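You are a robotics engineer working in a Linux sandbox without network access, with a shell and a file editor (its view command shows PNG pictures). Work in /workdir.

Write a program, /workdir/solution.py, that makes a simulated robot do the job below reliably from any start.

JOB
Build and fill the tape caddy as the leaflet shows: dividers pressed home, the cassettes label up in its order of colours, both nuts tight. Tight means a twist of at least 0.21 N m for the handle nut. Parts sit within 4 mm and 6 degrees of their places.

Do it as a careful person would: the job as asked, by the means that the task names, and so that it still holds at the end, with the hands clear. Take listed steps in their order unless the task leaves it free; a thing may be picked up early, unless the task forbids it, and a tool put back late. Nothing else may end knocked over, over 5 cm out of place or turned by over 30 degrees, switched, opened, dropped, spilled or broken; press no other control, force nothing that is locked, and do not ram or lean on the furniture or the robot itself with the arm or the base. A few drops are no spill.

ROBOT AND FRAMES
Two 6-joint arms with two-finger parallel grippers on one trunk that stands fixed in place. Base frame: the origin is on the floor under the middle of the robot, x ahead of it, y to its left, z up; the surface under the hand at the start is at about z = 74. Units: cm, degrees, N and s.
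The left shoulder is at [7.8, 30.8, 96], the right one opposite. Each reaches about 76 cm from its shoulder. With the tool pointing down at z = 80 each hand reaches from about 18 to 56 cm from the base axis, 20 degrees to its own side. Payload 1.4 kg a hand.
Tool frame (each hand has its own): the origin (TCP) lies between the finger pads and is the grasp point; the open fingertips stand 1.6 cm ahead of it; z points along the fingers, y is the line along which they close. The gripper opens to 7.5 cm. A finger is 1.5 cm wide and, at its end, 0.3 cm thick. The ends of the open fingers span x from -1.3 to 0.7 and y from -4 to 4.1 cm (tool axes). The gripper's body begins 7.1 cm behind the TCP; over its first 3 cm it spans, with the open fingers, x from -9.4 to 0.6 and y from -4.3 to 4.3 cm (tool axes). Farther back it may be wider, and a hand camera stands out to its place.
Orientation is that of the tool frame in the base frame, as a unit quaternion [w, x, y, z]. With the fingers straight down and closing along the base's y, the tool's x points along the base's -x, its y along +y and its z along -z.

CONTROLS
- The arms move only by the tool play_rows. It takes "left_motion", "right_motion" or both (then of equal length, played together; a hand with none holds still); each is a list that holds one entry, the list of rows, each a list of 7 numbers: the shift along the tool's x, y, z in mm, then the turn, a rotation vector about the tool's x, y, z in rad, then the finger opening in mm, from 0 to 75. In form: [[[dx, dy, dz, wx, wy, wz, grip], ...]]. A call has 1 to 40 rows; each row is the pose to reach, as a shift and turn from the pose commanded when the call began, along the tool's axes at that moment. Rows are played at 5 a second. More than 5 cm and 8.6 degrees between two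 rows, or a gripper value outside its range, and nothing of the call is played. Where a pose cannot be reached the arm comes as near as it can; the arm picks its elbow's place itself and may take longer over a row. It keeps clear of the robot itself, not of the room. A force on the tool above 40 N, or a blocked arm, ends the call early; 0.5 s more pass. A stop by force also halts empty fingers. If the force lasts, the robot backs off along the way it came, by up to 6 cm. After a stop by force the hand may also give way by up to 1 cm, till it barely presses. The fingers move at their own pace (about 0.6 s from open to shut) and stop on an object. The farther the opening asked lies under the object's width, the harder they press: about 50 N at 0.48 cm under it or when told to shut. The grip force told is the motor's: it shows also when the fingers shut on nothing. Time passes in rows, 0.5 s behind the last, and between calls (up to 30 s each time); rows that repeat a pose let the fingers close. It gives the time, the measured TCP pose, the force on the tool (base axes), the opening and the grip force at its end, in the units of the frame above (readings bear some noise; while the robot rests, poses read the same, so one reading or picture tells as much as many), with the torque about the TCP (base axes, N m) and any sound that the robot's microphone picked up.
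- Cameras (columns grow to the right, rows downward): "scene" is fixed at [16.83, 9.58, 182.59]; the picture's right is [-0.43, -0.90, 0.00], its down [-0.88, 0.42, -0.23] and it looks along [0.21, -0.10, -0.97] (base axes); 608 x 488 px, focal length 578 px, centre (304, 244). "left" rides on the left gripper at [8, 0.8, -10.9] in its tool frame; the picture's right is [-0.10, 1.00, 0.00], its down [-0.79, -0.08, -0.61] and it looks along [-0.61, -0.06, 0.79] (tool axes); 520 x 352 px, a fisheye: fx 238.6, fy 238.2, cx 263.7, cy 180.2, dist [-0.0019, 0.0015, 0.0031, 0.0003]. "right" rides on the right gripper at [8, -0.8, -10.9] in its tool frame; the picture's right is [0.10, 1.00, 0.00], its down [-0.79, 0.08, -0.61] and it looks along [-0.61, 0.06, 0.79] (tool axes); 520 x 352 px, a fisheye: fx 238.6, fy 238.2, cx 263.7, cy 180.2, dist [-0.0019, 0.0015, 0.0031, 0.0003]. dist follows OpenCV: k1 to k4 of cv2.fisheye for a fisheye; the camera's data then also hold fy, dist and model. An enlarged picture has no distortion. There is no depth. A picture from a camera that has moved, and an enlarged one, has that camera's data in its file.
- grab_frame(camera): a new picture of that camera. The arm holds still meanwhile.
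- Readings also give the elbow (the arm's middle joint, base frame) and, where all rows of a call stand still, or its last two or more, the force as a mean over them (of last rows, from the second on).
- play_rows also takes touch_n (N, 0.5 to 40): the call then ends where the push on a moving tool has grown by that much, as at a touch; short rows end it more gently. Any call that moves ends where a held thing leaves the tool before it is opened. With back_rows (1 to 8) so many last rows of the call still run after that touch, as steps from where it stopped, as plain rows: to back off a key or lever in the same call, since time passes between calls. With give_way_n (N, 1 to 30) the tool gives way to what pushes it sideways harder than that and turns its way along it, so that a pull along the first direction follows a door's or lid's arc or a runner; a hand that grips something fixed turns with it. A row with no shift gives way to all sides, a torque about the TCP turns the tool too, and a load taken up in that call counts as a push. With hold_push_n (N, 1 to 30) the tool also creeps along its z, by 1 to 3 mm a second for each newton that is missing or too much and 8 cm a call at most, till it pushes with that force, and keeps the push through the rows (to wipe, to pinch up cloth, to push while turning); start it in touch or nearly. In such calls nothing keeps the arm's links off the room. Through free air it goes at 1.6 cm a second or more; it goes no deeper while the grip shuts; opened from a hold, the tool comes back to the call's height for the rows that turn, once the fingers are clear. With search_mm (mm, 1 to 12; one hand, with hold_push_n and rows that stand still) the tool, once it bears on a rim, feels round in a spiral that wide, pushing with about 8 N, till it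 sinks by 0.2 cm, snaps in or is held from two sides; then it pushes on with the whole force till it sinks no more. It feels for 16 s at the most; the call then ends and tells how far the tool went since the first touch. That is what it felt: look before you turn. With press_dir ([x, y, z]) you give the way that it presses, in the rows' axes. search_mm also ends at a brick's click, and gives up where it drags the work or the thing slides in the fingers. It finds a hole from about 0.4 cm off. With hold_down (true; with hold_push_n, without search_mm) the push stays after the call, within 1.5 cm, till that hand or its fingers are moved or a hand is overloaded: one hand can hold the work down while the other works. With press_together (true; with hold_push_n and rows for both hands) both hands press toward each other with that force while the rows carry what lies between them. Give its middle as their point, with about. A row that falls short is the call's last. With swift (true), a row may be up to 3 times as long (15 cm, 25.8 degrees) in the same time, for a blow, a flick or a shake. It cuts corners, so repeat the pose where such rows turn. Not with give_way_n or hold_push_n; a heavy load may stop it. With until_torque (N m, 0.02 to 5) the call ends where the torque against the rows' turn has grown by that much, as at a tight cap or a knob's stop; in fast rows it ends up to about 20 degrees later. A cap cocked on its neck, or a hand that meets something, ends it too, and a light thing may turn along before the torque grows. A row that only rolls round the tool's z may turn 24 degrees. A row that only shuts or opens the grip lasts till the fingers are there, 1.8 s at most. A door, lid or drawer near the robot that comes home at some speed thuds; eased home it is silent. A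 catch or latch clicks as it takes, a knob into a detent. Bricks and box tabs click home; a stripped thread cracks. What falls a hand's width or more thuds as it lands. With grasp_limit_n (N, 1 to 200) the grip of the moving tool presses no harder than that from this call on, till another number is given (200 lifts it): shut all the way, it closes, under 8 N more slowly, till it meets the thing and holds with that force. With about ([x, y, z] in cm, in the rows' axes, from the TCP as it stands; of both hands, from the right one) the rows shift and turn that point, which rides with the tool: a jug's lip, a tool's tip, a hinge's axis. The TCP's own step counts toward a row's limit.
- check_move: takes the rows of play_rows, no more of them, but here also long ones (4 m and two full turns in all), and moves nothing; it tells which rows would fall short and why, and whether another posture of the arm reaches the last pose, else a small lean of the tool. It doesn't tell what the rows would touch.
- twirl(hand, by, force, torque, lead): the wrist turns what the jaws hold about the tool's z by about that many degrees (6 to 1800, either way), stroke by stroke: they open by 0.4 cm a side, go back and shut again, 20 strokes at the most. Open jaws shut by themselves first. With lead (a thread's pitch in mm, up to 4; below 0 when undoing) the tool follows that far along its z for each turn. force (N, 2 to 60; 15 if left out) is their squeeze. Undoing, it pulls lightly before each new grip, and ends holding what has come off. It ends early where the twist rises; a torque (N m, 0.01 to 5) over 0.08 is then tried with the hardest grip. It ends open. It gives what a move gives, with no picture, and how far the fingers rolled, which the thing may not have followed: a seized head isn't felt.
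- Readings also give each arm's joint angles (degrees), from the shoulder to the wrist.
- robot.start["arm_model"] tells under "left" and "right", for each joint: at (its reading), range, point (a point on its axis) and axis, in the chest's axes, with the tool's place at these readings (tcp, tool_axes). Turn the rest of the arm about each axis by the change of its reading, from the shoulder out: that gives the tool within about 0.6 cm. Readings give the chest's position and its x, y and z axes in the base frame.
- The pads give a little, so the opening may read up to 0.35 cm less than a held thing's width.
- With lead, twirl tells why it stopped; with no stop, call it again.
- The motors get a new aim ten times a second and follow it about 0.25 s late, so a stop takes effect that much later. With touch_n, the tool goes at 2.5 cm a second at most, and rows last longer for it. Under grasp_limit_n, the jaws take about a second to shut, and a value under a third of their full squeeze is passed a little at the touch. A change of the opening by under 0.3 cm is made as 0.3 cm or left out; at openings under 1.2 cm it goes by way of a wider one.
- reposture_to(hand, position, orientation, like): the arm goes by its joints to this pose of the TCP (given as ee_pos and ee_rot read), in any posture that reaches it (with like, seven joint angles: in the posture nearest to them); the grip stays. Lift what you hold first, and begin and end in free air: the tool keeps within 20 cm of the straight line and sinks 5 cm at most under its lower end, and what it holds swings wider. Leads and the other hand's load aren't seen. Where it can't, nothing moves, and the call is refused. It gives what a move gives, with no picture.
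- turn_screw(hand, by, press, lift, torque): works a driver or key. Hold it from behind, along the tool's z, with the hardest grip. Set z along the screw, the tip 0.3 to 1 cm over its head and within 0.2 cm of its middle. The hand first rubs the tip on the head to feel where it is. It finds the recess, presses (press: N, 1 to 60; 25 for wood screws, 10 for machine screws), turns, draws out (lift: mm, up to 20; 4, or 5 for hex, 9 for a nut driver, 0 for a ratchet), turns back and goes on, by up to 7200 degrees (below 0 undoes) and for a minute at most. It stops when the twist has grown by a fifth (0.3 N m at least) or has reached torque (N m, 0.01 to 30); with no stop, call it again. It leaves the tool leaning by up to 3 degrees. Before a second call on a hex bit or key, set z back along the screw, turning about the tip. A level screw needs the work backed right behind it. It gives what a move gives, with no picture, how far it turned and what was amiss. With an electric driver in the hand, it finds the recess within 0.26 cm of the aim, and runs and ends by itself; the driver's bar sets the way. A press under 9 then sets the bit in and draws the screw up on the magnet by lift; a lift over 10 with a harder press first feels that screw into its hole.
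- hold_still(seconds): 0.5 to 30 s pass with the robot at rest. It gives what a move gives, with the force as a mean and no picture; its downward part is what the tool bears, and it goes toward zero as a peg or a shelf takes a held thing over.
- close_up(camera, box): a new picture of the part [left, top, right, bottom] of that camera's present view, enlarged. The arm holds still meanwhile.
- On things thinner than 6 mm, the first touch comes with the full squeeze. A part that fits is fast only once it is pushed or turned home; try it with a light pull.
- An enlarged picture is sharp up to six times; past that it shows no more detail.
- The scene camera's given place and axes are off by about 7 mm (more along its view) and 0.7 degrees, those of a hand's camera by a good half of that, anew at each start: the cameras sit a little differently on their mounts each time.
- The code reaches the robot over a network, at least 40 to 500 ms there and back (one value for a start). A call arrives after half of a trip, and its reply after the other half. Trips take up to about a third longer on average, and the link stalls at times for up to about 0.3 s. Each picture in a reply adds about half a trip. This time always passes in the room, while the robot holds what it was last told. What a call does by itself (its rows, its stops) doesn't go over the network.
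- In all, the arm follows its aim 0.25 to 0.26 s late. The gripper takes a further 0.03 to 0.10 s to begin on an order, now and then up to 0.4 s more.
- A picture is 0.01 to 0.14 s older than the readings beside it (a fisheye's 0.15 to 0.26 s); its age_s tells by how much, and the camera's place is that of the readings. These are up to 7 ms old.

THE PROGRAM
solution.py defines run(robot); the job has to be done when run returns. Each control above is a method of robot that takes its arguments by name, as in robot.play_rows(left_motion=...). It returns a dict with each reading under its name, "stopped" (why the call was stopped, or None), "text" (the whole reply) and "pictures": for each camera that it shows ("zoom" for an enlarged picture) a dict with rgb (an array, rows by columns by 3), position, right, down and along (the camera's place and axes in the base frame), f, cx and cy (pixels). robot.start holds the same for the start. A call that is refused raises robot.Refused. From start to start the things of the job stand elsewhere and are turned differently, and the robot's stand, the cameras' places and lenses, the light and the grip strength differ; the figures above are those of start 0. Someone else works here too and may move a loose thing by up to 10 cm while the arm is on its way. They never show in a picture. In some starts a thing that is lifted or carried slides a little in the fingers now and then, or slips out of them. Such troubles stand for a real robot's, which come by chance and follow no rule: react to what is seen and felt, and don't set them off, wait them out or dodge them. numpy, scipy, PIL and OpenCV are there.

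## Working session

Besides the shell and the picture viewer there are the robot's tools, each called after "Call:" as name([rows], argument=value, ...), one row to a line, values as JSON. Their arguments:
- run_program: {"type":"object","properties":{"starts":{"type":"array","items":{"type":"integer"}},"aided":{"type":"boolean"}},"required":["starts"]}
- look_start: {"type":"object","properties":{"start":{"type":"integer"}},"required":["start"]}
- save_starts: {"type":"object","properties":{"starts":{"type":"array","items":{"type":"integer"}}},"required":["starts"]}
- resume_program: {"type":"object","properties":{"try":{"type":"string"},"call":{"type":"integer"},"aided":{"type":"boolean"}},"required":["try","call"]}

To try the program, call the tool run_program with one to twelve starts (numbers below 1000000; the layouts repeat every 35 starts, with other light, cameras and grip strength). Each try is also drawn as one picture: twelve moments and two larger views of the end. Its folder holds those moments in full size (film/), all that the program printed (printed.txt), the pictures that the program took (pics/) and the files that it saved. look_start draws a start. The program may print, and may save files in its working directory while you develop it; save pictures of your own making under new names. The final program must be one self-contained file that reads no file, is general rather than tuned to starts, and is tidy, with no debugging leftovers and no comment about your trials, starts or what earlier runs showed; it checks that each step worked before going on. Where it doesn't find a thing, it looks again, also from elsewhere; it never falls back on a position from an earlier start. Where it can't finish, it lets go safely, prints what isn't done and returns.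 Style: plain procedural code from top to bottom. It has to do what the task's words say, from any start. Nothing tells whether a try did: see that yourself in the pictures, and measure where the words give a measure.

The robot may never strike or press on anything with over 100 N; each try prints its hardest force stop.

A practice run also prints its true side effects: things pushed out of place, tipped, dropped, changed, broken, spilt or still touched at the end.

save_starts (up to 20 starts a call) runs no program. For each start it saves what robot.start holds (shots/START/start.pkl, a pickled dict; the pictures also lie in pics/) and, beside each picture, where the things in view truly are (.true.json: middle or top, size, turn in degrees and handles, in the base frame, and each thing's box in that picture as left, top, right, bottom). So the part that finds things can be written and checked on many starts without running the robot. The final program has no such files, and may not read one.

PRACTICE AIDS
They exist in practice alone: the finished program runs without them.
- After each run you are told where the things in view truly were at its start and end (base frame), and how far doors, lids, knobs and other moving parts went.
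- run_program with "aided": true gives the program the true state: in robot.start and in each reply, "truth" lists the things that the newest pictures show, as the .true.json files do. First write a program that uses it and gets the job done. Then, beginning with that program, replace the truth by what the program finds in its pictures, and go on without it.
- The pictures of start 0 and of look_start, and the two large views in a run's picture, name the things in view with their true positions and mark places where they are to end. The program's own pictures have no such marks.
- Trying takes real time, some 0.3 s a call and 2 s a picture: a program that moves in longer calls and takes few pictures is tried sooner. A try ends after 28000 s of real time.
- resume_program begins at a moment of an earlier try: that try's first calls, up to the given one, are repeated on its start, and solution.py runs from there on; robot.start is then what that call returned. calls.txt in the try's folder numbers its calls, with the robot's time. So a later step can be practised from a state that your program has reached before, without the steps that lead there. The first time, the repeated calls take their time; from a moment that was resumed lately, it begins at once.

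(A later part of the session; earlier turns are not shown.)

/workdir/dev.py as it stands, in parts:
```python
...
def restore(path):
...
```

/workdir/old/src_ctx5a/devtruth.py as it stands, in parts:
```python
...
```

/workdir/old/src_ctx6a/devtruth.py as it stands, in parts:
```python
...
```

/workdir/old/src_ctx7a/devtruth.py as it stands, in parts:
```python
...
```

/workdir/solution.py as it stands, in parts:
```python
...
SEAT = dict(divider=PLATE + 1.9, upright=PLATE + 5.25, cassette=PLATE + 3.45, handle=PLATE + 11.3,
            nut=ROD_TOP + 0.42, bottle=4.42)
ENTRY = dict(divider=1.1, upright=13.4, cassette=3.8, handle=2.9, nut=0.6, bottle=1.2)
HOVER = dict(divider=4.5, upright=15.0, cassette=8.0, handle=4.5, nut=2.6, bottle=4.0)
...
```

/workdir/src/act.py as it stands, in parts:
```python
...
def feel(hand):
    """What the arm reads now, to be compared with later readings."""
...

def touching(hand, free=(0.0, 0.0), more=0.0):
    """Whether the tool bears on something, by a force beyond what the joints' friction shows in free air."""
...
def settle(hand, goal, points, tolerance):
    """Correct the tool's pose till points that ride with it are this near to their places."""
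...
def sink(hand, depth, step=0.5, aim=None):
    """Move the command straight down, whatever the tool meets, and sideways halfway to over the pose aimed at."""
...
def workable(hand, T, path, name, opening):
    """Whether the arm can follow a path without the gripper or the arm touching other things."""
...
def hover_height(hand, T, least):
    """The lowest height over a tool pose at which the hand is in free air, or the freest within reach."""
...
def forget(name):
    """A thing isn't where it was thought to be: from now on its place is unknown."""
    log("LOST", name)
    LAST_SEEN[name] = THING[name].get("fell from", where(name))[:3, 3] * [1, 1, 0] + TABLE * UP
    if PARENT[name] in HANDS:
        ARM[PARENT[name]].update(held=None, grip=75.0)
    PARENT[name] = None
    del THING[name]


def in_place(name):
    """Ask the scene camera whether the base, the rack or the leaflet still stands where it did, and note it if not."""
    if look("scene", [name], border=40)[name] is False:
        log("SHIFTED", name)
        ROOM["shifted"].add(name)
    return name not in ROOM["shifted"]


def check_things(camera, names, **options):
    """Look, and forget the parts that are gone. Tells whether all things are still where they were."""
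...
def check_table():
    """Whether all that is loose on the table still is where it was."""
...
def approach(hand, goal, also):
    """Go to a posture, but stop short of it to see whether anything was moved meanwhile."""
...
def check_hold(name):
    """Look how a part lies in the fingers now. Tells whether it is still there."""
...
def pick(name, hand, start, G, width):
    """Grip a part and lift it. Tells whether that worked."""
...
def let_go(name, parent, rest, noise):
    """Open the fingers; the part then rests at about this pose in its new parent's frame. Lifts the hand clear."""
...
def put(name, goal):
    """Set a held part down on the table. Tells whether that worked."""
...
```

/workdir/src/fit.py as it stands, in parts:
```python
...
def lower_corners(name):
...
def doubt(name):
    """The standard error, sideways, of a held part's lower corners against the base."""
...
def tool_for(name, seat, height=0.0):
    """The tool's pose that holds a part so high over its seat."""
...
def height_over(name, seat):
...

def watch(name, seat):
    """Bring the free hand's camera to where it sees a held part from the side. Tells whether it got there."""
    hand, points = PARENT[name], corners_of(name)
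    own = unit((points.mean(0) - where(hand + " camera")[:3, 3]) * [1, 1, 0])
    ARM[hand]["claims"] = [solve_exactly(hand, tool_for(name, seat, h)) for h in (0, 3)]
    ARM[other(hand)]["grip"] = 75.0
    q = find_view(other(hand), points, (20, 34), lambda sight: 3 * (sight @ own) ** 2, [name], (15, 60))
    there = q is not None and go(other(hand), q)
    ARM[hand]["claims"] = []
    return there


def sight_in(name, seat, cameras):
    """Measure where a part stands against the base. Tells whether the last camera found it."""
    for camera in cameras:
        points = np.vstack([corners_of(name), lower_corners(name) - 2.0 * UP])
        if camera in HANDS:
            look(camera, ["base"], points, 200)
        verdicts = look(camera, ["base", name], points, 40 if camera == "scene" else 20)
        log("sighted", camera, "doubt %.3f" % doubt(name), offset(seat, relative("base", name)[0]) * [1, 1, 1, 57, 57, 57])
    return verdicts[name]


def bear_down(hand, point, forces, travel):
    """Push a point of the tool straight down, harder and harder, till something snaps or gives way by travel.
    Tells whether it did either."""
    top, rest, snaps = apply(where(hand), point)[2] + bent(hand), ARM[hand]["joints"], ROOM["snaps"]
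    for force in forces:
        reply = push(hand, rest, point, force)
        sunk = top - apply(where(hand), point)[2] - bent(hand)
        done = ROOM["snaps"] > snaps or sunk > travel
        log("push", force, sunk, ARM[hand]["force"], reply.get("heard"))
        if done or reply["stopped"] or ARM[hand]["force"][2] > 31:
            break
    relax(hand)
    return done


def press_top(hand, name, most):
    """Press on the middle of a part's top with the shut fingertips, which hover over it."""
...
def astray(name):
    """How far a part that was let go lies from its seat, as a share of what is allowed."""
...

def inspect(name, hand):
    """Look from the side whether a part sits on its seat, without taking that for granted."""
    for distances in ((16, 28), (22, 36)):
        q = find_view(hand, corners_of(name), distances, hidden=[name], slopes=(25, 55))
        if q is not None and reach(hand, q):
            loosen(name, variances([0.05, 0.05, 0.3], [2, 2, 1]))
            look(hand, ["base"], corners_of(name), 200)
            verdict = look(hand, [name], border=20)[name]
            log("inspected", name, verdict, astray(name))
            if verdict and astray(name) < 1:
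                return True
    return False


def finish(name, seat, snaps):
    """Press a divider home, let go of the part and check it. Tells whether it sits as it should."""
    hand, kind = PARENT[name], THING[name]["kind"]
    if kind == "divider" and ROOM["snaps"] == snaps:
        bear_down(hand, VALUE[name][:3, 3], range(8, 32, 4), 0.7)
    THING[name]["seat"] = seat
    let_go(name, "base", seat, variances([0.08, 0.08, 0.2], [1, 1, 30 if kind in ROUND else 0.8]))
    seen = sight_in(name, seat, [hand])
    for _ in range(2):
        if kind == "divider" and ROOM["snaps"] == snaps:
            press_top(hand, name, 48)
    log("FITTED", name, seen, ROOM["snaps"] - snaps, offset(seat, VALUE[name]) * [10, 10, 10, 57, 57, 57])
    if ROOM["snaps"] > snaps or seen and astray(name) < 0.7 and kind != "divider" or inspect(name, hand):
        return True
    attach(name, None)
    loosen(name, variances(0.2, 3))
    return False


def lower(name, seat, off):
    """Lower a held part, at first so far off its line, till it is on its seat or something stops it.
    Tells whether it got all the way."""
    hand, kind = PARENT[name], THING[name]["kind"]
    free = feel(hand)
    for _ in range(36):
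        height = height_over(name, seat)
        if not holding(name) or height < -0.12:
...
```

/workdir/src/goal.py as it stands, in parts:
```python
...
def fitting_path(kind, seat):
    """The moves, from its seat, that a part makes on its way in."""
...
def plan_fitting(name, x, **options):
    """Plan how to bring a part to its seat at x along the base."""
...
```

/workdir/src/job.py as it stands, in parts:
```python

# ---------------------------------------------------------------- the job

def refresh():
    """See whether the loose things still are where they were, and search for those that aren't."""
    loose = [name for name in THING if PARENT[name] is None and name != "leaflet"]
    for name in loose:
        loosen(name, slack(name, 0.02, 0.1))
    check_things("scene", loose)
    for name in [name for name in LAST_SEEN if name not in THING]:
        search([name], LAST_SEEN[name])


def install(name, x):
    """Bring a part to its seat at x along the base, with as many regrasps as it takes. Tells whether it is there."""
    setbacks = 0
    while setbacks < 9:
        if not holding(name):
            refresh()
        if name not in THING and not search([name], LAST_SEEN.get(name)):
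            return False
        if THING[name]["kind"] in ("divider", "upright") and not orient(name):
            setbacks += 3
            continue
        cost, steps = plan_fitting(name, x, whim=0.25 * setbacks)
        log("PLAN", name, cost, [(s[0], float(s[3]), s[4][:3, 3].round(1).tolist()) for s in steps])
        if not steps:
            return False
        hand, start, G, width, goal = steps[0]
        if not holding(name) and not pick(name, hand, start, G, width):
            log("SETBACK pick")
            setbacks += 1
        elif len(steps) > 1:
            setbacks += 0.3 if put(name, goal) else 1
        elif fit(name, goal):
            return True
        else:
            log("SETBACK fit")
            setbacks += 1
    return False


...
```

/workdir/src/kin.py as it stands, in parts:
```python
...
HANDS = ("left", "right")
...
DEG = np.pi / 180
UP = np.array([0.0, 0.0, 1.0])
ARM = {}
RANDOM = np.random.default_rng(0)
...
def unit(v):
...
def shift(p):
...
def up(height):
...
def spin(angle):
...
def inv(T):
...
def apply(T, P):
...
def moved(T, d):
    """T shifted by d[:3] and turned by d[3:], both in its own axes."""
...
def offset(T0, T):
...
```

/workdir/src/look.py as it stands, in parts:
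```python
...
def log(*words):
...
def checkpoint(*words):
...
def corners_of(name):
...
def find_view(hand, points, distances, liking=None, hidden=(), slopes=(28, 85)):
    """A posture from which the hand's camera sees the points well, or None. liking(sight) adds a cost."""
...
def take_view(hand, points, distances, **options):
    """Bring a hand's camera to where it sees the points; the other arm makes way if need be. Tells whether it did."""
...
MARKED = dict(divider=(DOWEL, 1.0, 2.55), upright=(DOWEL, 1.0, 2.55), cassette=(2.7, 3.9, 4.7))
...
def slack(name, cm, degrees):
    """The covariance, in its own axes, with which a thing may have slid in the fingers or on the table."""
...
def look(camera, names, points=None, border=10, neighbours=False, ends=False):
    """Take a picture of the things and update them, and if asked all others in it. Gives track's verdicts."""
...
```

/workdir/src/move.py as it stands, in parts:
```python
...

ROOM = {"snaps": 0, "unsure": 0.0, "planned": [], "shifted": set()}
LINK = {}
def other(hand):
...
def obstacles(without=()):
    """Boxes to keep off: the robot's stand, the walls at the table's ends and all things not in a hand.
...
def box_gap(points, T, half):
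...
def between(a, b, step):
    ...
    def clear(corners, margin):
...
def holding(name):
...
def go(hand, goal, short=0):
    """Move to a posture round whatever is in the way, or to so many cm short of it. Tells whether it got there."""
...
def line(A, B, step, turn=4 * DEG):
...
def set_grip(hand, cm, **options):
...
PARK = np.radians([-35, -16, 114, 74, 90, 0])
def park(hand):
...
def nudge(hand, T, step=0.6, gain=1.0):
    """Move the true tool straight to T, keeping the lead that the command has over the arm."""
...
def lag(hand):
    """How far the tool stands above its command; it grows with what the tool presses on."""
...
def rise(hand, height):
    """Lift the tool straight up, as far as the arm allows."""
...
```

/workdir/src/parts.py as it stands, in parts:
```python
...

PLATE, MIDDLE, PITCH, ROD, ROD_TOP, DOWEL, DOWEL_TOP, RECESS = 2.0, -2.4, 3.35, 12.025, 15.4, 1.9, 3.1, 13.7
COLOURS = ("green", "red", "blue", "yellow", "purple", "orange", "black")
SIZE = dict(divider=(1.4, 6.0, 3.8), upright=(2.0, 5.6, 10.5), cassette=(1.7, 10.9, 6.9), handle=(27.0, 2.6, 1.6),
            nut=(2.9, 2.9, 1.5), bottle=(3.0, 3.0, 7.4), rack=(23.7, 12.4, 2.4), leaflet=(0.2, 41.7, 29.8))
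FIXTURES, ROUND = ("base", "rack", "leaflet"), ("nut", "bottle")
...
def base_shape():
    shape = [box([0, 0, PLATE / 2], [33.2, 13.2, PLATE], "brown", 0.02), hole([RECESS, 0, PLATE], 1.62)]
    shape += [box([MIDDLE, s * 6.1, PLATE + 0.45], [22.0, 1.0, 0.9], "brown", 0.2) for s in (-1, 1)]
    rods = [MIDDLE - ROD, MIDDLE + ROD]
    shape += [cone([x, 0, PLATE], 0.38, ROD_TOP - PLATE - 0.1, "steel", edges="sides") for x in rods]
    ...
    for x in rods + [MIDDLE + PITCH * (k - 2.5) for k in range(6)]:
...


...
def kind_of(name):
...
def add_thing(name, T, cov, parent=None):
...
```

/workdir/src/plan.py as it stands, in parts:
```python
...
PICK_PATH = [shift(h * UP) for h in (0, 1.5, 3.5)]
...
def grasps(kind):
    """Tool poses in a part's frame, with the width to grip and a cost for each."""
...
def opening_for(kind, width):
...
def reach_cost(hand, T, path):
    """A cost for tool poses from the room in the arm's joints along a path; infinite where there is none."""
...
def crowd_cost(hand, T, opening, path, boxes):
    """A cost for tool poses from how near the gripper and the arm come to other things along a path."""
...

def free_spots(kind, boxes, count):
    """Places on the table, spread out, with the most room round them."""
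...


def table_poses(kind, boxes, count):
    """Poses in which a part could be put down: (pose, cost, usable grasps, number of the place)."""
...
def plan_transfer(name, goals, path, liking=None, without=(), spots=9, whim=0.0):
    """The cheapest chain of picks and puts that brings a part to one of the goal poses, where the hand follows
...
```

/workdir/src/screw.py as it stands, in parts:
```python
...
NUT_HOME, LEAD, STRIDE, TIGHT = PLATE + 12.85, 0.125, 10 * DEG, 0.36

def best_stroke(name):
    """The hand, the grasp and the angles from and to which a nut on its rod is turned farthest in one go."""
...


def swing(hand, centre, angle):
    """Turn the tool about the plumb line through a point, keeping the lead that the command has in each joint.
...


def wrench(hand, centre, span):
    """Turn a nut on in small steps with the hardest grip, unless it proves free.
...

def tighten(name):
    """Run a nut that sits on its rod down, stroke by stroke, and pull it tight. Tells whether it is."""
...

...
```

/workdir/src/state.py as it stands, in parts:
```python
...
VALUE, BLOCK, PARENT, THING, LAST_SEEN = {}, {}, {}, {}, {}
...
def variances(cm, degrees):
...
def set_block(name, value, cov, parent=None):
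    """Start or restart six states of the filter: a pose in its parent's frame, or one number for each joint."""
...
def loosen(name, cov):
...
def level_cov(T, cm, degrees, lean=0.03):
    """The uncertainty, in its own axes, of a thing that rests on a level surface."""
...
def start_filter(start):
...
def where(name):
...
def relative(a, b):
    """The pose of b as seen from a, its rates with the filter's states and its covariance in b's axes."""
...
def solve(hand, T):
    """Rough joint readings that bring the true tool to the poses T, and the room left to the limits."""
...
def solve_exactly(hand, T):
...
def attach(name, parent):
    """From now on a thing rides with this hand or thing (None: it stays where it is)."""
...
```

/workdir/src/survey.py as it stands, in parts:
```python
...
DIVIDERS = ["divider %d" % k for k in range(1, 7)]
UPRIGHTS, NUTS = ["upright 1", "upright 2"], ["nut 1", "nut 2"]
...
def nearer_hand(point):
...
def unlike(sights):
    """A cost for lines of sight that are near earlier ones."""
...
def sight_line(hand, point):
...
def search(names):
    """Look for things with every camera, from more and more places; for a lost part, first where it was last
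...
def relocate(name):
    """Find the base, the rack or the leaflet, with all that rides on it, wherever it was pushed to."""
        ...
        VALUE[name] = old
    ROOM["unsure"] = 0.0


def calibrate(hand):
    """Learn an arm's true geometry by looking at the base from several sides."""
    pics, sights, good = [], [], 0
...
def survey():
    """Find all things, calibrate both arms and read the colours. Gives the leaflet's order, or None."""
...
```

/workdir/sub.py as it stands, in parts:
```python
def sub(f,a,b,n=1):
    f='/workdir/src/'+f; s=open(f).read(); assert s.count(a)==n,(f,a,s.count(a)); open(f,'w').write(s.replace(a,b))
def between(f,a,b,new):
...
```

```bash
cd /workdir; cp -r src old/src_ctx8a; cat > /tmp/e1.py <<'EOF'
import sys; sys.path.insert(0,'/workdir')
from sub import *
between('fit.py','def watch(','def bear_down(','''def watch(name, seat):
    """Bring the free hand's camera to where it sees a held part from the side. Tells whether it got there."""
    hand, points = PARENT[name], corners_of(name)
    own = unit((points.mean(0) - where(hand + " camera")[:3, 3]) * [1, 1, 0])
    ARM[hand]["claims"] = [solve_exactly(hand, tool_for(name, seat, h)) for h in (0, 3)]
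    ARM[other(hand)]["grip"] = 75.0
    q = find_view(other(hand), points, (20, 34), lambda sight: 3 * (sight @ own) ** 2, [name], (15, 60))
    there = q is not None and go(other(hand), q)
    ARM[hand]["claims"] = []
    return there


def sight_in(name, seat, cameras):
    """Measure where a part stands against the base. Tells whether the base is still in its place."""
    for camera in cameras:
        points = np.vstack([corners_of(name), lower_corners(name) - 2.0 * UP])
        if look(camera, ["base"], points, 200 if camera in HANDS else 90)["base"] is False and not in_place("base"):
            return False
        look(camera, ["base", name], points, 20 if camera in HANDS else 40)
        log("sighted", camera, "doubt %.3f" % doubt(name), offset(seat, relative("base", name)[0]) * [1, 1, 1, 57, 57, 57])
    return True


''')
between('fit.py','def inspect(',None,'''def inspect(name, hand):
    """Look from the side whether a part sits on its seat, without taking that for granted. If it doesn't, it
    counts as loose again."""
    sights, against = [], 0
    for camera, distances in ((hand, (16, 28)), (other(hand), (18, 34)), (hand, (22, 36)), (other(hand), (24, 40))):
        if against < 2 and take_view(camera, corners_of(name), distances, liking=unlike(sights), hidden=[name], slopes=(25, 55)):
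            sights.append(sight_line(camera, where(name)[:3, 3]))
            if look(camera, ["base"], corners_of(name), 200)["base"] is False and not in_place("base"):
                relocate("base")
                continue
            loosen(name, variances([0.05, 0.1, 0.3], [3, 2, 1]))
            verdict = look(camera, [name], border=20)[name]
            log("inspected", name, camera, verdict, astray(name))
            if verdict and astray(name) < 1:
                return True
            against += verdict is not None
    if against:
        attach(name, None)
        loosen(name, variances(0.2, 3))
    return not against


def finish(name, seat, snaps):
    """Press a divider home, let go of the part and check it. Tells whether it sits as it should."""
    hand, kind = PARENT[name], THING[name]["kind"]
    if kind == "divider" and ROOM["snaps"] == snaps:
        bear_down(hand, VALUE[name][:3, 3], range(8, 32, 4), 0.7)
    THING[name]["seat"] = seat
    let_go(name, "base", seat, variances([0.08, 0.08, 0.2], [1, 1, 30 if kind in ROUND else 0.8]))
    for _ in range(3):
        if kind == "divider" and ROOM["snaps"] == snaps and sight_in(name, seat, [hand]):
            press_top(hand, name, 48)
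    log("FITTED", name, ROOM["snaps"] - snaps, offset(seat, VALUE[name]) * [10, 10, 10, 57, 57, 57])
    return kind == "nut" or kind == "divider" and ROOM["snaps"] > snaps or inspect(name, hand)


def line_up(name, seat, height, off, tolerance):
    """Hold a part so high over its seat and so far off its line."""
    hand = PARENT[name]
    settle(hand, shift(off) @ tool_for(name, seat, height), apply(inv(where(hand)), lower_corners(name)), tolerance)


def lower(name, seat, gate, floor, off):
    """Lower a held part past the height of a gate, at first so far off its line, till it is down to the floor
    or something stops it or pushes it aside. Tells whether it got all the way."""
    hand, kind = PARENT[name], THING[name]["kind"]
    free = feel(hand)
    for _ in range(36):
        height, aside = height_over(name, seat), offset(seat, relative("base", name)[0])[:2]
        if not holding(name) or height < floor - 0.12:
            break
        if height > 0.3 and np.linalg.norm(aside) > (0.27 if kind == "cassette" and not floor else 0.45) + np.linalg.norm(off):
            log("ASIDE", aside)
            return False
        if touching(hand, free):
            if height < 0.4 or kind == "cassette" or not bear_down(hand, VALUE[name][:3, 3], (5, 10), 0.3):
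                break
            continue
        guided = height < gate - 0.5
        depth = np.clip(height - max(floor, 1.5), 0.3, 1.3) if guided else 0.28
        sink(hand, depth, 0.3, shift(off * (not guided)) @ tool_for(name, seat))
        log("sink", lag(hand), ARM[hand]["force"], offset(seat, relative("base", name)[0]) * [10, 10, 10, 57, 57, 57])
    return holding(name) and height_over(name, seat) < floor + dict(cassette=0.25, nut=0.3).get(kind, 0.45)


def pass_gate(name, seat, gate, floor):
    """Bring a held part down past the height at which it could catch on something; where it does, measure again
    and try a little to each side. Tells whether it got down to the floor."""
    hand = PARENT[name]
    for attempt, off in enumerate([(0, 0), (0, 0), (0, 0.17), (0, -0.17), (0, 0), (0.14, 0), (-0.14, 0)]):
        if off == (0, 0):
            if not sight_in(name, seat, [hand, "scene"]):
                return False
            if (attempt or doubt(name) > 0.03) and watch(name, seat) and not sight_in(name, seat, [other(hand)]):
                return False
        off = where("base")[:3, :2] @ off
        line_up(name, seat, gate + 0.35, off, 0.06)
        if lower(name, seat, gate, floor, off):
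            return True
        if holding(name):
            log("BLOCKED", name, height_over(name, seat))
            sink(hand, height_over(name, seat) - max(lag(hand), 0.2) - gate - 0.55)
            loosen("base", slack("base", 0.05, 0.15))
        if not check_hold(name) or np.abs(offset(seat, relative("base", name)[0])[3:]).max() > 0.4:
            return False
    return False


def fit(name, seat):
    """Lower a held part into its seat, given in the base's frame, and let go. Tells whether it went home."""
    hand, kind, snaps = PARENT[name], THING[name]["kind"], ROOM["snaps"]
    beside = kind == "cassette" and abs(seat[0, 3] - MIDDLE) > 2.5 * PITCH
    aside = where("base")[:3, 0] * np.sign(MIDDLE - seat[0, 3]) * beside
    q = solve_exactly(hand, shift(1.2 * aside) @ tool_for(name, seat, HOVER[kind]))
    there = approach(hand, q, [solve_exactly(hand, tool_for(name, seat))])
    if not (check_hold(name) and there and sight_in(name, seat, [hand])):
        return False
    path = fitting_path(kind, where("base") @ seat)
    if not workable(hand, tool_for(name, seat), path, name, opening_for(kind, THING[name]["width"])):
        log("not workable")
        return False
    line_up(name, seat, HOVER[kind], aside, 0.25)
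    nudge(hand, shift(0.35 * aside) @ tool_for(name, seat, ENTRY[kind] + 0.55), 0.8)
    gates = [(ENTRY[kind], RAIL + 0.6), (RAIL, 0)] if kind == "cassette" else [(ENTRY[kind], 0)]
    if all(pass_gate(name, seat, *gate) for gate in gates):
        return finish(name, seat, snaps)
    if holding(name):
        rise(hand, max(HOVER[kind] - height_over(name, seat), 1.0))
    return False


def orient(name):
    """Look at a part's end faces till it is known which one has the dowel holes or the label."""
    kind, sights = THING[name]["kind"], []
    for k in range(8):
        if name not in THING or THING[name].get("oriented") or ROOM["moved"]:
            break
        T = where(name)
        hand = nearer_hand(T[:3, 3]) if k % 4 < 3 else other(nearer_hand(T[:3, 3]))
        side = np.sign(T[2, 2]) if abs(T[2, 2]) > 0.7 else np.sign(T[:3, 2] @ (ARM[hand]["foot"] - T[:3, 3])) * (-1) ** k
        face = apply(T, [(0, s * y, side * SIZE[kind][2] / 2) for y in MARKED[kind] for s in (-1, 1)])
        if take_view(hand, face, (16, 32), hidden=[name], slopes=(20, 88),
                     liking=lambda sight: 15 * np.maximum(0.68 + side * sight @ T[:3, 2], 0) + 0.3 * unlike(sights)(sight)):
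            sights.append(sight_line(hand, T[:3, 3]))
            if check_things(hand, [name], border=90, neighbours=True) and not THING[name].get("oriented"):
                check_things(hand, [name], border=15)
    return name in THING and "oriented" in THING[name] and not ROOM["moved"]
''')
sub('parts.py','PLATE, MIDDLE, PITCH, ROD, ROD_TOP, DOWEL, DOWEL_TOP, RECESS = 2.0, -2.4, 3.35, 12.025, 15.4, 1.9, 3.1, 13.7',
 'PLATE, RAIL, MIDDLE, PITCH, ROD, ROD_TOP, DOWEL, RECESS = 2.0, 0.9, -2.4, 3.35, 12.025, 15.4, 1.9, 13.7')
sub('parts.py','[22.0, 1.0, 0.9], "brown"','[22.0, 1.0, RAIL], "brown"')
sub('parts.py','s * 6.1, PLATE + 0.45]','s * 6.1, PLATE + RAIL / 2]')
sub('move.py','"shifted": set()','"moved": set()')
sub('act.py','''        ROOM["shifted"].add(name)
    return name not in ROOM["shifted"]''','''        ROOM["moved"].add(name)
    return name not in ROOM["moved"]''')
sub('act.py','''    PARENT[name] = None
    del THING[name]
''','''    PARENT[name] = None
    ROOM["moved"].add(name)
    del THING[name]
''')
sub('survey.py','''    ROOM["unsure"] = 0.0


def calibrate''','''    ROOM["unsure"] = 0.0
    ROOM["moved"].discard(name)


def calibrate''')

between('screw.py','def best_stroke(','def swing(','''def best_stroke(name, whim):
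    """The hand, the grasp and the angles from and to which a nut on its rod is turned farthest in one go."""
    G, _, cost = grasps("nut")
    some = np.flatnonzero(G[:, 2, 2] < -0.3)
    G, cost, turns = G[some], cost[some] + whim * RANDOM.random(len(some)), np.arange(0, -72, -1) * STRIDE
    home = where("base") @ shift([VALUE[name][0, 3], 0, NUT_HOME])
    T, boxes, best = (home @ spin(turns[:36]) @ G[:, None]).reshape(-1, 4, 4), obstacles([name]), (0, None)
    for hand in HANDS:
        crowd = np.where(np.minimum(solve(hand, T)[1], solve(hand, up(1.5) @ T)[1]) > 4, 0, np.inf)
        crowd[crowd == 0] = crowd_cost(hand, T[crowd == 0], np.full(np.sum(crowd == 0), 4.0), [np.eye(4)], boxes)
        for most, worth in ((0.38, 1.0), (0.6, 0.6)):
            free, run = np.tile(crowd.reshape(-1, 36) < most, 2), np.zeros((len(G), 72))
            for k in range(1, 72):
                run[:, k] = (run[:, k - 1] + 1) * (free[:, k] & free[:, k - 1])
            score = worth * np.minimum(run, 20) / (cost + 0.5 * (1 + G[:, 2, 2]))[:, None]
            g, k = np.unravel_index(np.argmax(score), score.shape)
            if score[g, k] > best[0]:
                best = (score[g, k], (hand, G[g], turns[k] + min(run[g, k], 24) * STRIDE, turns[k]))
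    return best[1]


''')
between('screw.py','def tighten(',None,'''def tighten(name, whim):
    """Run a nut that sits on its rod down, stroke by stroke, and pull it tight. Tells whether it is."""
    stroke = best_stroke(name, whim)
    if stroke is None:
        return False
    hand, G, first, last = stroke
    tips, tight, pulls = np.array([(0, s * 2.3, 1.5) for s in (-1, 1)]), False, 0

    def tool(angle):
        return where("base") @ shift(VALUE[name][:3, 3]) @ spin(angle) @ G

    ARM[hand]["grip"], planned, top = 46.0, tool(first), VALUE[name][2, 3]
    hover = up(hover_height(hand, planned, 1.5)) @ planned
    log("STROKE", hand, (first - last) / DEG, G[2, 2], G[:3, 3])
    if not approach(hand, solve_exactly(hand, hover), [solve_exactly(hand, tool(a)) for a in np.linspace(first, last, 5)]):
        return False
    settle(hand, hover, tips, 0.25)
    for turns in np.arange(0, 12, (first - last) / (2 * np.pi)):
        loosen(name, variances([0.01, 0.01, 0.08], 0.1))
        loosen("base", slack("base", 0.03, 0.1))
        if look(hand, ["base"], corners_of(name), 200)["base"] is False and not in_place("base"):
            break
        gone, height = look(hand, [name], border=20)[name] is False, VALUE[name][2, 3]
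        log("NUT", turns, VALUE[name][:3, 3], where("base")[:3, 3])
        if gone or np.linalg.norm((tool(first) - planned)[:2, 3]) > 1 or height > max(top - LEAD * (turns - 3) / 2, NUT_HOME + 0.3):
            break
        settle(hand, tool(first), tips, 0.13)
        centre, peak, turned = where(name)[:3, 3], 0, 0
        if height < NUT_HOME + 0.22:
            peak, turned = wrench(hand, centre, first - last)
            pulls += peak > 0.28
            tight = peak > TIGHT or pulls > 2
        if peak < 0.2:
            set_grip(hand, 0, grasp_limit_n=18)
            if height > SEAT["nut"] - 0.2:
                sink(hand, 0.15)
            swing(hand, centre, last - first + turned)
        set_grip(hand, 4.6)
        if tight:
            break
        sink(hand, -0.5)
        swing(hand, centre, first - last if peak < 0.2 else turned)
    rise(hand, hover_height(hand, where(hand), 2.5))
    if not tight and VALUE[name][2, 3] > SEAT["nut"] - 0.4 and not ROOM["moved"]:
        THING[name]["seat"] = VALUE[name]
        inspect(name, hand)
    return tight
''')

open('/workdir/src/job.py','w').write('''

# ---------------------------------------------------------------- the job

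def refresh():
    """Check that all loose things still are where they were, and find those that aren't."""
    if not any(ARM[hand]["held"] for hand in HANDS):
        check_table()
    for name in sorted(ROOM["moved"], key=lambda name: (name not in FIXTURES, name)):
        if name in FIXTURES:
            relocate(name)
        else:
            search([name])
    ROOM["moved"].clear()


def loose_parts():
    return [name for name in THING if PARENT[name] is None and name not in FIXTURES]


def caddy_space(height):
    """The box that the caddy fills once it is built up to this height, with a margin."""
    return where("base") @ shift([MIDDLE, 0, height / 2]), np.array([ROD + 2.0, 6.4, height / 2 + 0.8])


def set_aside(name):
    """Move a part, held or not, to a free place on the table. Tells whether that worked."""
    for attempt in range(4):
        if name not in THING:
            return False
        poses = table_poses(THING[name]["kind"], obstacles([name]) + [caddy_space(ROD_TOP)], 4 + 2 * attempt)
        steady = min([toll for _, toll, _, _ in poses], default=0) + 0.07 * (1 + attempt)
        goals = [T for T, toll, _, _ in poses if toll < steady]
        steps = plan_transfer(name, goals, PICK_PATH, spots=0, whim=0.25 * attempt)[1] if goals else []
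        log("ASIDE PLAN", name, [(s[0], float(s[3]), s[4][:3, 3].round(1).tolist()) for s in steps])
        if steps and (holding(name) or pick(name, *steps[0][:4])) and put(name, steps[0][4]):
            return True
        refresh()
    return False


def clear_way(name, x):
    """Set aside a loose part that keeps the hands from this part or from its seat. Tells whether one was moved."""
    ends = np.array([where(name)[:3, 3], apply(where("base"), [x, 0, PLATE])])
    near = sorted((n for n in loose_parts() if n != name), key=lambda n: box_gap(ends, where(n), THING[n]["blocks"][0][1]).min())
    for group in [[n] for n in near[:4]] + [near[:3], near]:
        if plan_fitting(name, x, without=group)[1] and any(set_aside(n) for n in group):
            return True
    return False


def make_room(names, height):
    """Move those of the parts away that the caddy would shut in once it is built up to this height."""
    for name in [name for name in names if name in loose_parts()]:
        if not can_pick(name, obstacles([name]) + [caddy_space(height)]) and can_pick(name, obstacles([name])):
            log("SHUT IN", name)
            set_aside(name)


def install(name, x, insist):
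    """Bring a part to its seat at x along the base, with as many regrasps as it takes, and if it is a nut,
    tighten it. Tells whether that is done."""
    setbacks = misfits = 0
    while setbacks < 10:
        refresh()
        if name not in THING and not search([name]):
            return False
        if PARENT[name] != "base":
            if THING[name]["kind"] in MARKED and not orient(name):
                setbacks += 1 if ROOM["moved"] else 4
                continue
            cost, steps = plan_fitting(name, x, whim=0.25 * setbacks)
            log("PLAN", name, cost, [(s[0], float(s[3]), s[4][:3, 3].round(1).tolist()) for s in steps])
            if not steps:
                if not (set_aside(name) if holding(name) else insist and clear_way(name, x)):
                    return False
                setbacks += 1
                continue
            seat = inv(where("base")) @ steps[-1][4]
            if not holding(name) and not pick(name, *steps[0][:4]):
                log("SETBACK pick")
                setbacks += 1
                continue
            if len(steps) > 1:
                setbacks += 0.3 if put(name, steps[0][4]) else 1
                continue
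            if not fit(name, seat):
                log("SETBACK fit")
                setbacks, misfits = setbacks + 1, misfits + (not ROOM["moved"])
                if misfits == 2 and holding(name) and set_aside(name):
                    THING[name].pop("oriented", None)
                misfits %= 2
                continue
        if name not in NUTS or tighten(name, 0.1 * setbacks):
            return True
        setbacks += 1
    return False


def do_step(names, seats):
    """Fit like parts to their seats, each to one that is near it. Gives the names of those left over."""
    names, seats, failed = list(names), list(seats), []

    def trouble(name, x):
        if name not in THING:
            return 2e4 * (1 + failed.count((name, x)))
        miss = np.sum(relative("base", name)[0][:2, 3] - [x, 0]) ** 2
        return 1e6 * miss if PARENT[name] == "base" else miss + 1e4 * failed.count((name, x))

    while names and len(failed) < 2 * len(names) + 1:
        cost = np.array([[trouble(name, x) for x in seats] for name in names])
        name, x = min((cost[i, k], names[i], seats[k]) for i, k in zip(*linear_sum_assignment(cost)))[1:]
        if install(name, x, len(names) == 1 or name in dict(failed)):
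            names.remove(name)
            seats.remove(x)
            log("DONE", name)
        else:
            log("FAILED", name)
            failed.append((name, x))
            if holding(name) and not set_aside(name):
                break
        checkpoint()
    return names


def steps_for(order):
    """The leaflet's steps: the parts, their seats along the base and the height that the caddy then has."""
    rods = [MIDDLE - ROD, MIDDLE + ROD]
    return [(DIVIDERS, [MIDDLE + PITCH * (k - 2.5) for k in range(6)], PLATE + 3.8), (UPRIGHTS, rods, PLATE + 10.5),
            *[([colour], [MIDDLE + PITCH * (k - 3)], PLATE + 10.5) for k, colour in enumerate(order)],
            (["handle"], [MIDDLE], PLATE + 12.1), (NUTS, rods, ROD_TOP), (["bottle"], [RECESS], ROD_TOP)]


def clear_hands():
    """Put down whatever is still in a hand and take both arms out of the way."""
    for hand in HANDS:
        name = ARM[hand]["held"]
        if name and not set_aside(name) and holding(name):
            free = feel(hand)
            for _ in range(80):
                if not touching(hand, free):
                    sink(hand, 0.5)
            let_go(name, None, where(name), variances(1.0, 10))
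    for hand in HANDS * 2:
        park(hand)


def run(robot):
    LINK["robot"] = robot
    start_filter(robot.start)
    undone = DIVIDERS + UPRIGHTS + list(COLOURS) + ["handle"] + NUTS + ["bottle"]
    try:
        order = survey()
        for names, seats, height in steps_for(order) if order else []:
            make_room([name for name in undone if name not in names], height)
            left = do_step(names, seats)
            undone = [name for name in undone if name in left or name not in names]
            if left:
                break
    except robot.Refused as refusal:
        print("The robot refused a call:", refusal)
    clear_hands()
    print("Not done: " + ", ".join(undone) if undone else "The caddy is built and filled.")
''')
sub('job.py','miss = np.sum(relative("base", name)[0][:2, 3] - [x, 0]) ** 2','miss = np.sum((relative("base", name)[0][:2, 3] - [x, 0]) ** 2)')
sub('plan.py','''def free_spots(''','''def can_pick(name, boxes):
    """Whether either hand could pick a part up from between these boxes."""
    kind = THING[name]["kind"]
    G, width, _ = grasps(kind)
    for turn in range(0, 360, 15 if kind in ROUND else 360):
        T = where(name) @ spin(turn * DEG) @ G
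        for hand in HANDS:
            some = (np.abs(T[:, 2, 1]) < 0.5) & (T[:, 2, 2] < 0.25) & (reach_cost(hand, T, PICK_PATH[::2]) < 0.7)
            if np.any(crowd_cost(hand, T[some], opening_for(kind, width[some]), PICK_PATH, boxes) < 0.45):
                return True
    return False


def free_spots(''')
EOF
python /tmp/e1.py; grep -n "DOWEL_TOP\|shifted" src/{kin,state,cam,shapes,parts,track,look,find,move,plan,goal,survey,act,fit,screw,job}.py; cat t24.py t43.py
```

```text
src/kin.py:75:    """T shifted by d[:3] and turned by d[3:], both in its own axes."""
src/move.py:172:    """Poses as they are, or else turned and shifted till the joints stay within their ranges."""
src/act.py:106:    shifted = [name for name in FIXTURES if any(name in (n, PARENT[n]) for n in gone) and not in_place(name)]
src/act.py:107:    lost = [name for name in gone if name not in FIXTURES and PARENT[name] not in shifted]
src/act.py:110:    return not (lost or shifted)
exec(open('dev.py').read())
def load(s):
    restore(f'v/world{s}.pkl')
    for h in HANDS: ARM[h].update(claims=[],force=np.zeros(3),unrest=[1.0])
    for n in NUTS:
        if n in THING: add_thing(n,'nut',up(1.0-where(n)[2,3]+74)@where(n),level_cov(where(n),0.4,5))
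def do(names,x):
    for n in names:
        t0=time.time(); c,ch=plan_fitting(n,x); TT.append(time.time()-t0)
        if ch:
            VALUE[n]=ch[-1][4]; out.append('%s:%s%.1f'%(n[:3],''.join(h[0][0] for h in ch),c)); return n
    n=names[0]; p=where(n)[:2,3]; out.append('%s:FAIL(%.0f,%.0f r%.0f)'%(n,*p,min(np.linalg.norm(p-ARM[h]['foot'][:2]) for h in HANDS))); VALUE[n]=where('base')@shift([x,0,SEAT[THING[n]['kind']]]); return n
if __name__=='__main__':
  for s in map(int,sys.argv[1:]):
    load(s); out=[]; TT=[]
    for kind,xs in (('divider',[MIDDLE+PITCH*(k-2.5) for k in range(6)]),('upright',[MIDDLE-ROD,MIDDLE+ROD])):
        left=[n for n in THING if THING[n]['kind']==kind]
        for x in xs:
            if left: left.remove(do(left,x))
            else: add_thing('x%f'%x,kind,where('base')@shift([x,0,SEAT[kind]]),np.eye(6))
    for k,c in enumerate(COLOURS):
        if c in THING: do([c],MIDDLE+PITCH*(k-3))
    if 'handle' in THING: do(['handle'],MIDDLE)
    left=[n for n in THING if THING[n]['kind']=='nut']
    for x in (MIDDLE-ROD,MIDDLE+ROD):
        if left:
            n=do(left,x); left.remove(n); attach(n,'base'); b=best_stroke(n); out.append('[%s]'%('%.0f/%.0f'%(np.degrees(b[2]-b[3]),np.degrees(np.arccos(-b[1][2,2]))) if b else 'NONE'))
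    if 'bottle' in THING: do(['bottle'],RECESS)
    print(s,where('base')[:2,3].round(),' '.join(out),'t %.0f max %.1f'%(sum(TT),max(TT)),flush=True)
__name__='x'; exec(open('t24.py').read())
def top(s,marks=()):
    S=5; im=np.full((80*S,140*S,3),255,np.uint8)
    px=lambda P:np.column_stack([(70-P[:,1])*S,(95-P[:,0])*S]).astype(np.int32)
    cv2.polylines(im,[cv2.convexHull(px(ROOM['outline']))],True,(0,150,0),1)
    for h in HANDS:
        for r in (55,60,65): cv2.circle(im,tuple(int(v) for v in px(ARM[h]['foot'][None])[0]),r*S,(220,220,220),1)
    for n in THING:
        for T,half in THING[n]['blocks'][:1]:
            P=apply(where(n)@T,np.array(np.meshgrid([-1,1],[-1,1],[-1,1])).reshape(3,-1).T*half)
            cv2.polylines(im,[cv2.convexHull(px(P))],True,(0,0,255) if n in marks else (0,0,0),1)
        if n not in COLOURS: cv2.putText(im,n[0]+n[-1],tuple(int(v) for v in px(where(n)[None,:3,3])[0]),0,0.4,(255,0,0))
    cv2.putText(im,str(s),(5,20),0,0.7,(0,0,0),2); return im
ims=[]
for s,names in ((2,['divider 1','divider 3','handle']),(11,['handle']),(12,[]),(15,['divider 1','divider 5']),(16,['divider 1','divider 4','upright 2','nut 1','bottle']),(19,['upright 1','nut 1','bottle'])):
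    load(s); ims.append(top(s,names))
    for n in names:
        kind=THING[n]['kind']; G,w,own=grasps(kind)
        T=np.concatenate([where(n)@spin(a*DEG)@G for a in range(0,360,15 if kind in ROUND else 360)]); w=np.tile(w,len(T)//len(G))
        ok=(np.abs(T[:,2,1])<0.5)&(T[:,2,2]<0.25); T,w=T[ok],w[ok]
        for h in HANDS:
            r=np.isfinite(reach_cost(h,T,PICK_PATH[::2])); 
            if not r.any(): continue
            t=np.isfinite(crowd_cost(h,T[r],opening_for(kind,w[r]),PICK_PATH,[]))
            res={}
            if t.any():
              for o in THING:
                if o!=n:
                    c=np.isfinite(crowd_cost(h,T[r][t],opening_for(kind,w[r][t]),PICK_PATH,[(where(o)@a,b) for a,b in THING[o]['blocks']]))
                    if c.mean()<0.7: res[o]=int(c.sum())
            print(s,n,where(n)[:3,3].round(1),h,'reach',r.sum(),'table',t.sum(),res,'all',np.isfinite(crowd_cost(h,T[r],opening_for(kind,w[r]),PICK_PATH,obstacles([n]))).sum())
sheet(ims,'v/a.png',2)
```

```bash
cd /workdir; ls v | grep -E "world|state" | tr '\n' ' '; cat > sim.py <<'EOF'
# offline planner-level run of the job: parts teleport
exec(open('dev.py').read())
def load(s):
    room=dict(ROOM); restore(f'v/world{s}.pkl'); ROOM.update(snaps=0,unsure=0.0,planned=[],moved=set()); LAST_SEEN.clear()
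    for h in HANDS: ARM[h].update(claims=[],force=np.zeros(3),unrest=[1.0],adrift=False,held=None,joints=PARK.copy())
    for n in list(THING):
        T=VALUE[n]; par=PARENT[n]
        if kind_of(n)=='nut': T=up(0.75-where(n)[2,3]+74)@where(n)
        add_thing(n,T,level_cov(T,0.1,1),par); THING[n]['oriented']=1.0
    if 'rack' in THING and any(c in THING for c in COLOURS): THING['rack']['shape']=THING['rack']['shape'][:1]
OUT=[]
def log(*w):
    if VERB: print(*[('%.3g'%x if isinstance(x,float) else x) for x in w])
    if w[0]=='PLAN': OUT.append('%s:%s%.1f'%(w[1][:3]+w[1][-1]*w[1][-1].isdigit(),''.join(s[0][0] for s in w[3]),w[2]))
    if w[0] in('FAILED','SHUT IN'): OUT.append('**%s %s**'%w[:2])
    if w[0]=='ASIDE PLAN': OUT.append('<aside %s %s>'%(w[1],w[2]))
VERB=os.environ.get('V')
def check_table(): return True
def search(names): return all(n in THING for n in names)
def pick(name,hand,start,G,width):
    VALUE[name]=start; PARENT[name]=None; ARM[hand]['joints']=solve_exactly(hand,start@G); attach(name,hand); VALUE[name]=inv(G); ARM[hand].update(held=name,gap=width); THING[name]['width']=width; return True
def drop(name,T,parent):
    ARM[PARENT[name]].update(held=None,joints=PARK.copy()); set_block(name,T,variances(0.05,0.3),parent)
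def put(name,goal): drop(name,goal,None); return True
def fit(name,seat): drop(name,seat,'base'); return True
def tighten(name,whim):
    b=best_stroke(name,whim); OUT.append('[%s]'%('%s %.0f/%.0f'%(b[0][0],np.degrees(b[2]-b[3]),np.degrees(np.arccos(-b[1][2,2]))) if b else 'NONE')); return bool(b)
def job(order=COLOURS):
    undone=[n for n in DIVIDERS + UPRIGHTS + list(COLOURS) + ["handle"] + NUTS + ["bottle"] if n in THING]
    miss=[n for n in DIVIDERS + UPRIGHTS + list(COLOURS) + ["handle"] + NUTS + ["bottle"] if n not in THING]
    if miss: OUT.append('(missing %s)'%miss)
    for names,seats,height in steps_for(order):
        names=[n for n in names if n in THING]
        make_room([n for n in undone if n not in names],height)
        left=do_step(names,seats) if names else []
        undone=[n for n in undone if n in left or n not in names]
        if left: OUT.append('**LEFT %s**'%left)
if __name__=='__main__':
  for s in map(int,sys.argv[1:]):
    load(s); OUT.clear(); t0=time.time(); job()
    print(s,where('base')[:2,3].round(),' '.join(OUT),'t %.0f'%(time.time()-t0),flush=True)
EOF
sed -i 's/add_thing(name,kind,T,level_cov(T,cm,deg,0.5 if kind==.cassette. else 0.03),col)/add_thing(name,T,level_cov(T,cm,deg,0.5 if kind=="cassette" else 0.03))/' src/devtruth.py
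export OMP_NUM_THREADS=1 OPENBLAS_NUM_THREADS=1; (timeout 550 python sim.py 0 2 11 > /tmp/a.txt 2>&1 & timeout 550 python sim.py 12 15 16 19 > /tmp/b.txt 2>&1; wait); cat /tmp/a.txt /tmp/b.txt
```

```text
state0.pkl state1.pkl state2.pkl world0.pkl world1.pkl world10.pkl world11.pkl world12.pkl world13.pkl world14.pkl world15.pkl world16.pkl world17.pkl world18.pkl world19.pkl world2.pkl world3.pkl world4.pkl world5.pkl world6.pkl world7.pkl world8.pkl world9.pkl 0 [45. -1.] (missing ['divider 5', 'divider 6']) div4:lr5.6 div4:r2.5 div1:rrr6.9 div1:rr4.1 div1:r1.5 div3:rr4.2 div3:r1.6 div2:rr5.0 div2:r2.5 upr2:r1.6 upr1:l1.9 gre:l2.3 red:l1.9 blu:l1.9 yel:l1.9 pur:l1.7 ora:l1.7 bla:ll4.0 bla:l2.0 han:l1.9 nut2:r2.2 [r 200/0] nut1:l1.9 [l 200/0] bot:r1.6 t 21
2 [64. 17.] (missing ['divider 5', 'divider 6']) div1:rrl6.5 div1:rl3.6 div1:l1.7 div2:rl5.2 div2:l2.5 div3:inf **FAILED divider 3** div3:inf <aside upright 2 [('right', 5.6, [49.5, -13.5, 75.0])]> div3:rrl7.3 div3:rl4.2 div3:l2.0 div4:rl4.7 div4:l2.2 upr1:r2.7 upr2:rl4.0 upr2:l1.8 gre:l2.2 red:l2.1 blu:l2.1 yel:l2.1 pur:l1.8 ora:l1.9 bla:l2.0 han:inf **FAILED handle** han:inf **FAILED handle** han:inf **FAILED handle** **LEFT ['handle']** nut1:l2.2 [l 110/45] nut2:l2.5 [l 110/65] bot:r2.0 t 16
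11 [51. 12.] (missing ['divider 6', 'nut 2']) div4:ll4.7 div4:l2.2 div2:rrr7.3 div2:rl3.7 div2:l1.8 div1:rl4.2 div1:l1.6 div5:rl4.2 div5:l1.6 div3:rr5.0 div3:r2.5 upr2:r1.7 upr1:rl3.9 upr1:l1.7 gre:l2.2 red:l1.9 blu:l1.9 yel:l1.9 pur:l1.6 ora:l1.7 bla:l2.0 han:inf **FAILED handle** han:inf **FAILED handle** han:inf **FAILED handle** **LEFT ['handle']** nut1:l2.2 [l 200/5] bot:r1.6 t 20
12 [52.  8.] (missing ['divider 5', 'divider 6']) **SHUT IN nut 1** <aside nut 1 [('left', 2.9, [33.0, -9.0, 74.8])]> div4:rr5.5 div4:r2.3 div3:ll4.8 div3:l1.6 div1:rl5.0 div1:l2.2 div2:rr5.2 div2:l2.5 upr1:rl3.8 upr1:l1.7 upr2:r3.6 gre:l2.2 red:l1.9 blu:l1.9 yel:l2.0 pur:l1.7 ora:l1.7 bla:l2.0 han:l1.8 nut2:l2.0 [l 200/5] nut1:r2.3 [r 100/30] bot:r1.6 t 17
15 [49. -0.] (missing ['divider 6']) **SHUT IN nut 1** <aside nut 1 [('left', 2.9, [33.0, -22.5, 74.8])]> div2:rrl7.1 div2:rl4.2 div2:l1.6 div1:inf **FAILED divider 1** div1:inf **FAILED divider 1** div1:inf **FAILED divider 1** div1:inf **FAILED divider 1** div1:inf **FAILED divider 1** div3:rr5.2 div3:r2.4 div4:rl4.9 div4:l2.5 **LEFT ['divider 1', 'divider 5']** upr1:r1.6 upr2:l1.9 gre:l2.2 red:l1.9 blu:l1.9 yel:l2.0 pur:l1.7 ora:l1.8 bla:l2.0 han:l2.0 nut1:r2.0 [r 160/15] nut2:l2.3 [l 200/5] bot:r1.6 t 28
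16 [50. -1.] div2:rl5.4 div2:l2.2 div4:inf **FAILED divider 4** div4:inf **FAILED divider 4** div4:inf **FAILED divider 4** div4:inf **FAILED divider 4** div4:inf **FAILED divider 4** div6:rr4.1 div6:r1.6 div1:inf **FAILED divider 1** div1:inf **FAILED divider 1** div3:rr4.4 div3:r1.7 **LEFT ['divider 1', 'divider 4', 'divider 5']** upr1:r1.6 upr2:inf **FAILED upright 2** upr2:inf **FAILED upright 2** upr2:inf **FAILED upright 2** **LEFT ['upright 2']** gre:l2.0 red:l2.0 blu:l2.0 yel:l2.0 pur:l1.8 ora:l1.8 bla:l2.0 han:l2.0 nut1:inf **FAILED nut 1** nut1:inf **FAILED nut 1** nut2:l2.3 [l 180/15] nut1:inf **FAILED nut 1** **LEFT ['nut 1']** bot:inf **FAILED bottle** bot:inf **FAILED bottle** bot:inf **FAILED bottle** **LEFT ['bottle']** t 51
19 [49. -1.] (missing ['nut 2']) div2:r1.6 div5:rl5.3 div5:l2.4 div1:rl4.3 div1:l1.6 div4:rr4.4 div4:r1.7 div3:r4.7 div6:rr4.5 div6:r1.6 upr2:r3.6 upr1:inf **FAILED upright 1** upr1:inf **FAILED upright 1** upr1:inf **FAILED upright 1** **LEFT ['upright 1']** gre:l2.0 red:l2.0 blu:l2.0 yel:l2.0 pur:l1.8 ora:l1.8 bla:l2.0 han:r2.0 nut1:inf **FAILED nut 1** nut1:inf **FAILED nut 1** nut1:inf **FAILED nut 1** **LEFT ['nut 1']** bot:inf **FAILED bottle** bot:inf **FAILED bottle** bot:inf **FAILED bottle** **LEFT ['bottle']** t 43
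```

```bash
cd /workdir; sed -i "s/exec(open('t24.py').read())/exec(open('sim.py').read())/" t43.py; export OMP_NUM_THREADS=1 OPENBLAS_NUM_THREADS=1; python t43.py; grep -n "world" t*.py | head
```

```text
2 divider 1 [51.2 -9.7 74.7] left reach 192 table 26 {} all 21
2 divider 1 [51.2 -9.7 74.7] right reach 842 table 180 {} all 157
2 divider 3 [ 73.4 -19.2  74.7] right reach 168 table 6 {'upright 2': 0} all 0
2 handle [40.6  6.7 74.8] left reach 733 table 199 {} all 127
2 handle [40.6  6.7 74.8] right reach 437 table 99 {} all 77
15 divider 1 [ 61.9 -22.7  74.7] left reach 14 table 0 {} all 0
15 divider 1 [ 61.9 -22.7  74.7] right reach 426 table 62 {} all 0
15 divider 5 [ 63.2 -43.6  74.7] right reach 219 table 28 {} all 0
16 divider 1 [ 65.5 -40.1  74.7] right reach 364 table 32 {} all 0
16 divider 4 [ 59.6 -23.6  74.7] right reach 669 table 112 {} all 0
16 upright 2 [ 69.2 -21.8  79.2] right reach 312 table 154 {} all 0
16 nut 1 [64.4 16.2 74.8] left reach 2331 table 517 {'base': 350} all 0
16 nut 1 [64.4 16.2 74.8] right reach 221 table 0 {} all 0
16 bottle [63.2  1.  77.7] left reach 276 table 90 {'base': 50} all 0
16 bottle [63.2  1.  77.7] right reach 262 table 77 {'base': 38} all 0
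19 upright 1 [ 63.4 -22.   79.2] left reach 15 table 2 {'base': 0} all 0
19 upright 1 [ 63.4 -22.   79.2] right reach 802 table 436 {'upright 2': 254} all 0
19 nut 1 [62.1 23.1 74.8] left reach 3046 table 1033 {} all 0
19 bottle [67.1 -7.8 77.7] left reach 121 table 9 {'base': 0} all 0
19 bottle [67.1 -7.8 77.7] right reach 261 table 75 {'base': 45} all 0
t1.py:8:    T1,cov,sh,n=match([e['pic']],T,cam_cov(T,0.8,2.5),shape,world0(C)+hand,inv(C)[:3,2])
t1.py:10:    T2,cov,sh2,n2=match([L[i+1]['pic']],T1,cam_cov(T,0.2,0.5),shape,world0(C1)+hand,inv(C1)[:3,2])
t1.py:14:    ims.append(draw(L[i+1]['pic'],T2,shape,world0(C1)+hand,inv(C1)[:3,2]))
t2.py:9:    views.append(dict(i=i,pic=e['pic'],T=T,others=world0(C1)+spread_out(hand_shape(7.5,0.5),inv(C)@read_pose(e['r'],e['cam'])),up=inv(C1)[:3,2],cov=cam_cov(T,1,2)))
t2.py:15:        T,cov,sh,n=match([e['pic']],T,cam_cov(T,0.3,0.8),shape,world0(C0),inv(C0)[:3,2]); print(e['tag'],sh,n)
t2.py:16:        close.append(dict(pic=e['pic'],T=T,others=world0(B@inv(T)),up=inv(C0)[:3,2],cov=cam_cov(T,0.3,0.8)))
t23.py:1:# build offline worlds for layouts 0-19 from the start pictures + truth
t23.py:18:    pickle.dump((VALUE,BLOCK,PARENT,THING,FILTER,ARM,ROOM),open(f'v/world{s}.pkl','wb'))
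t24.py:3:    restore(f'v/world{s}.pkl')
t3.py:10:    oth=world0(C1)[1:]+spread_out(hand_shape(7.5,0.5),inv(C)@read_pose(e['r'],e['cam']))
```

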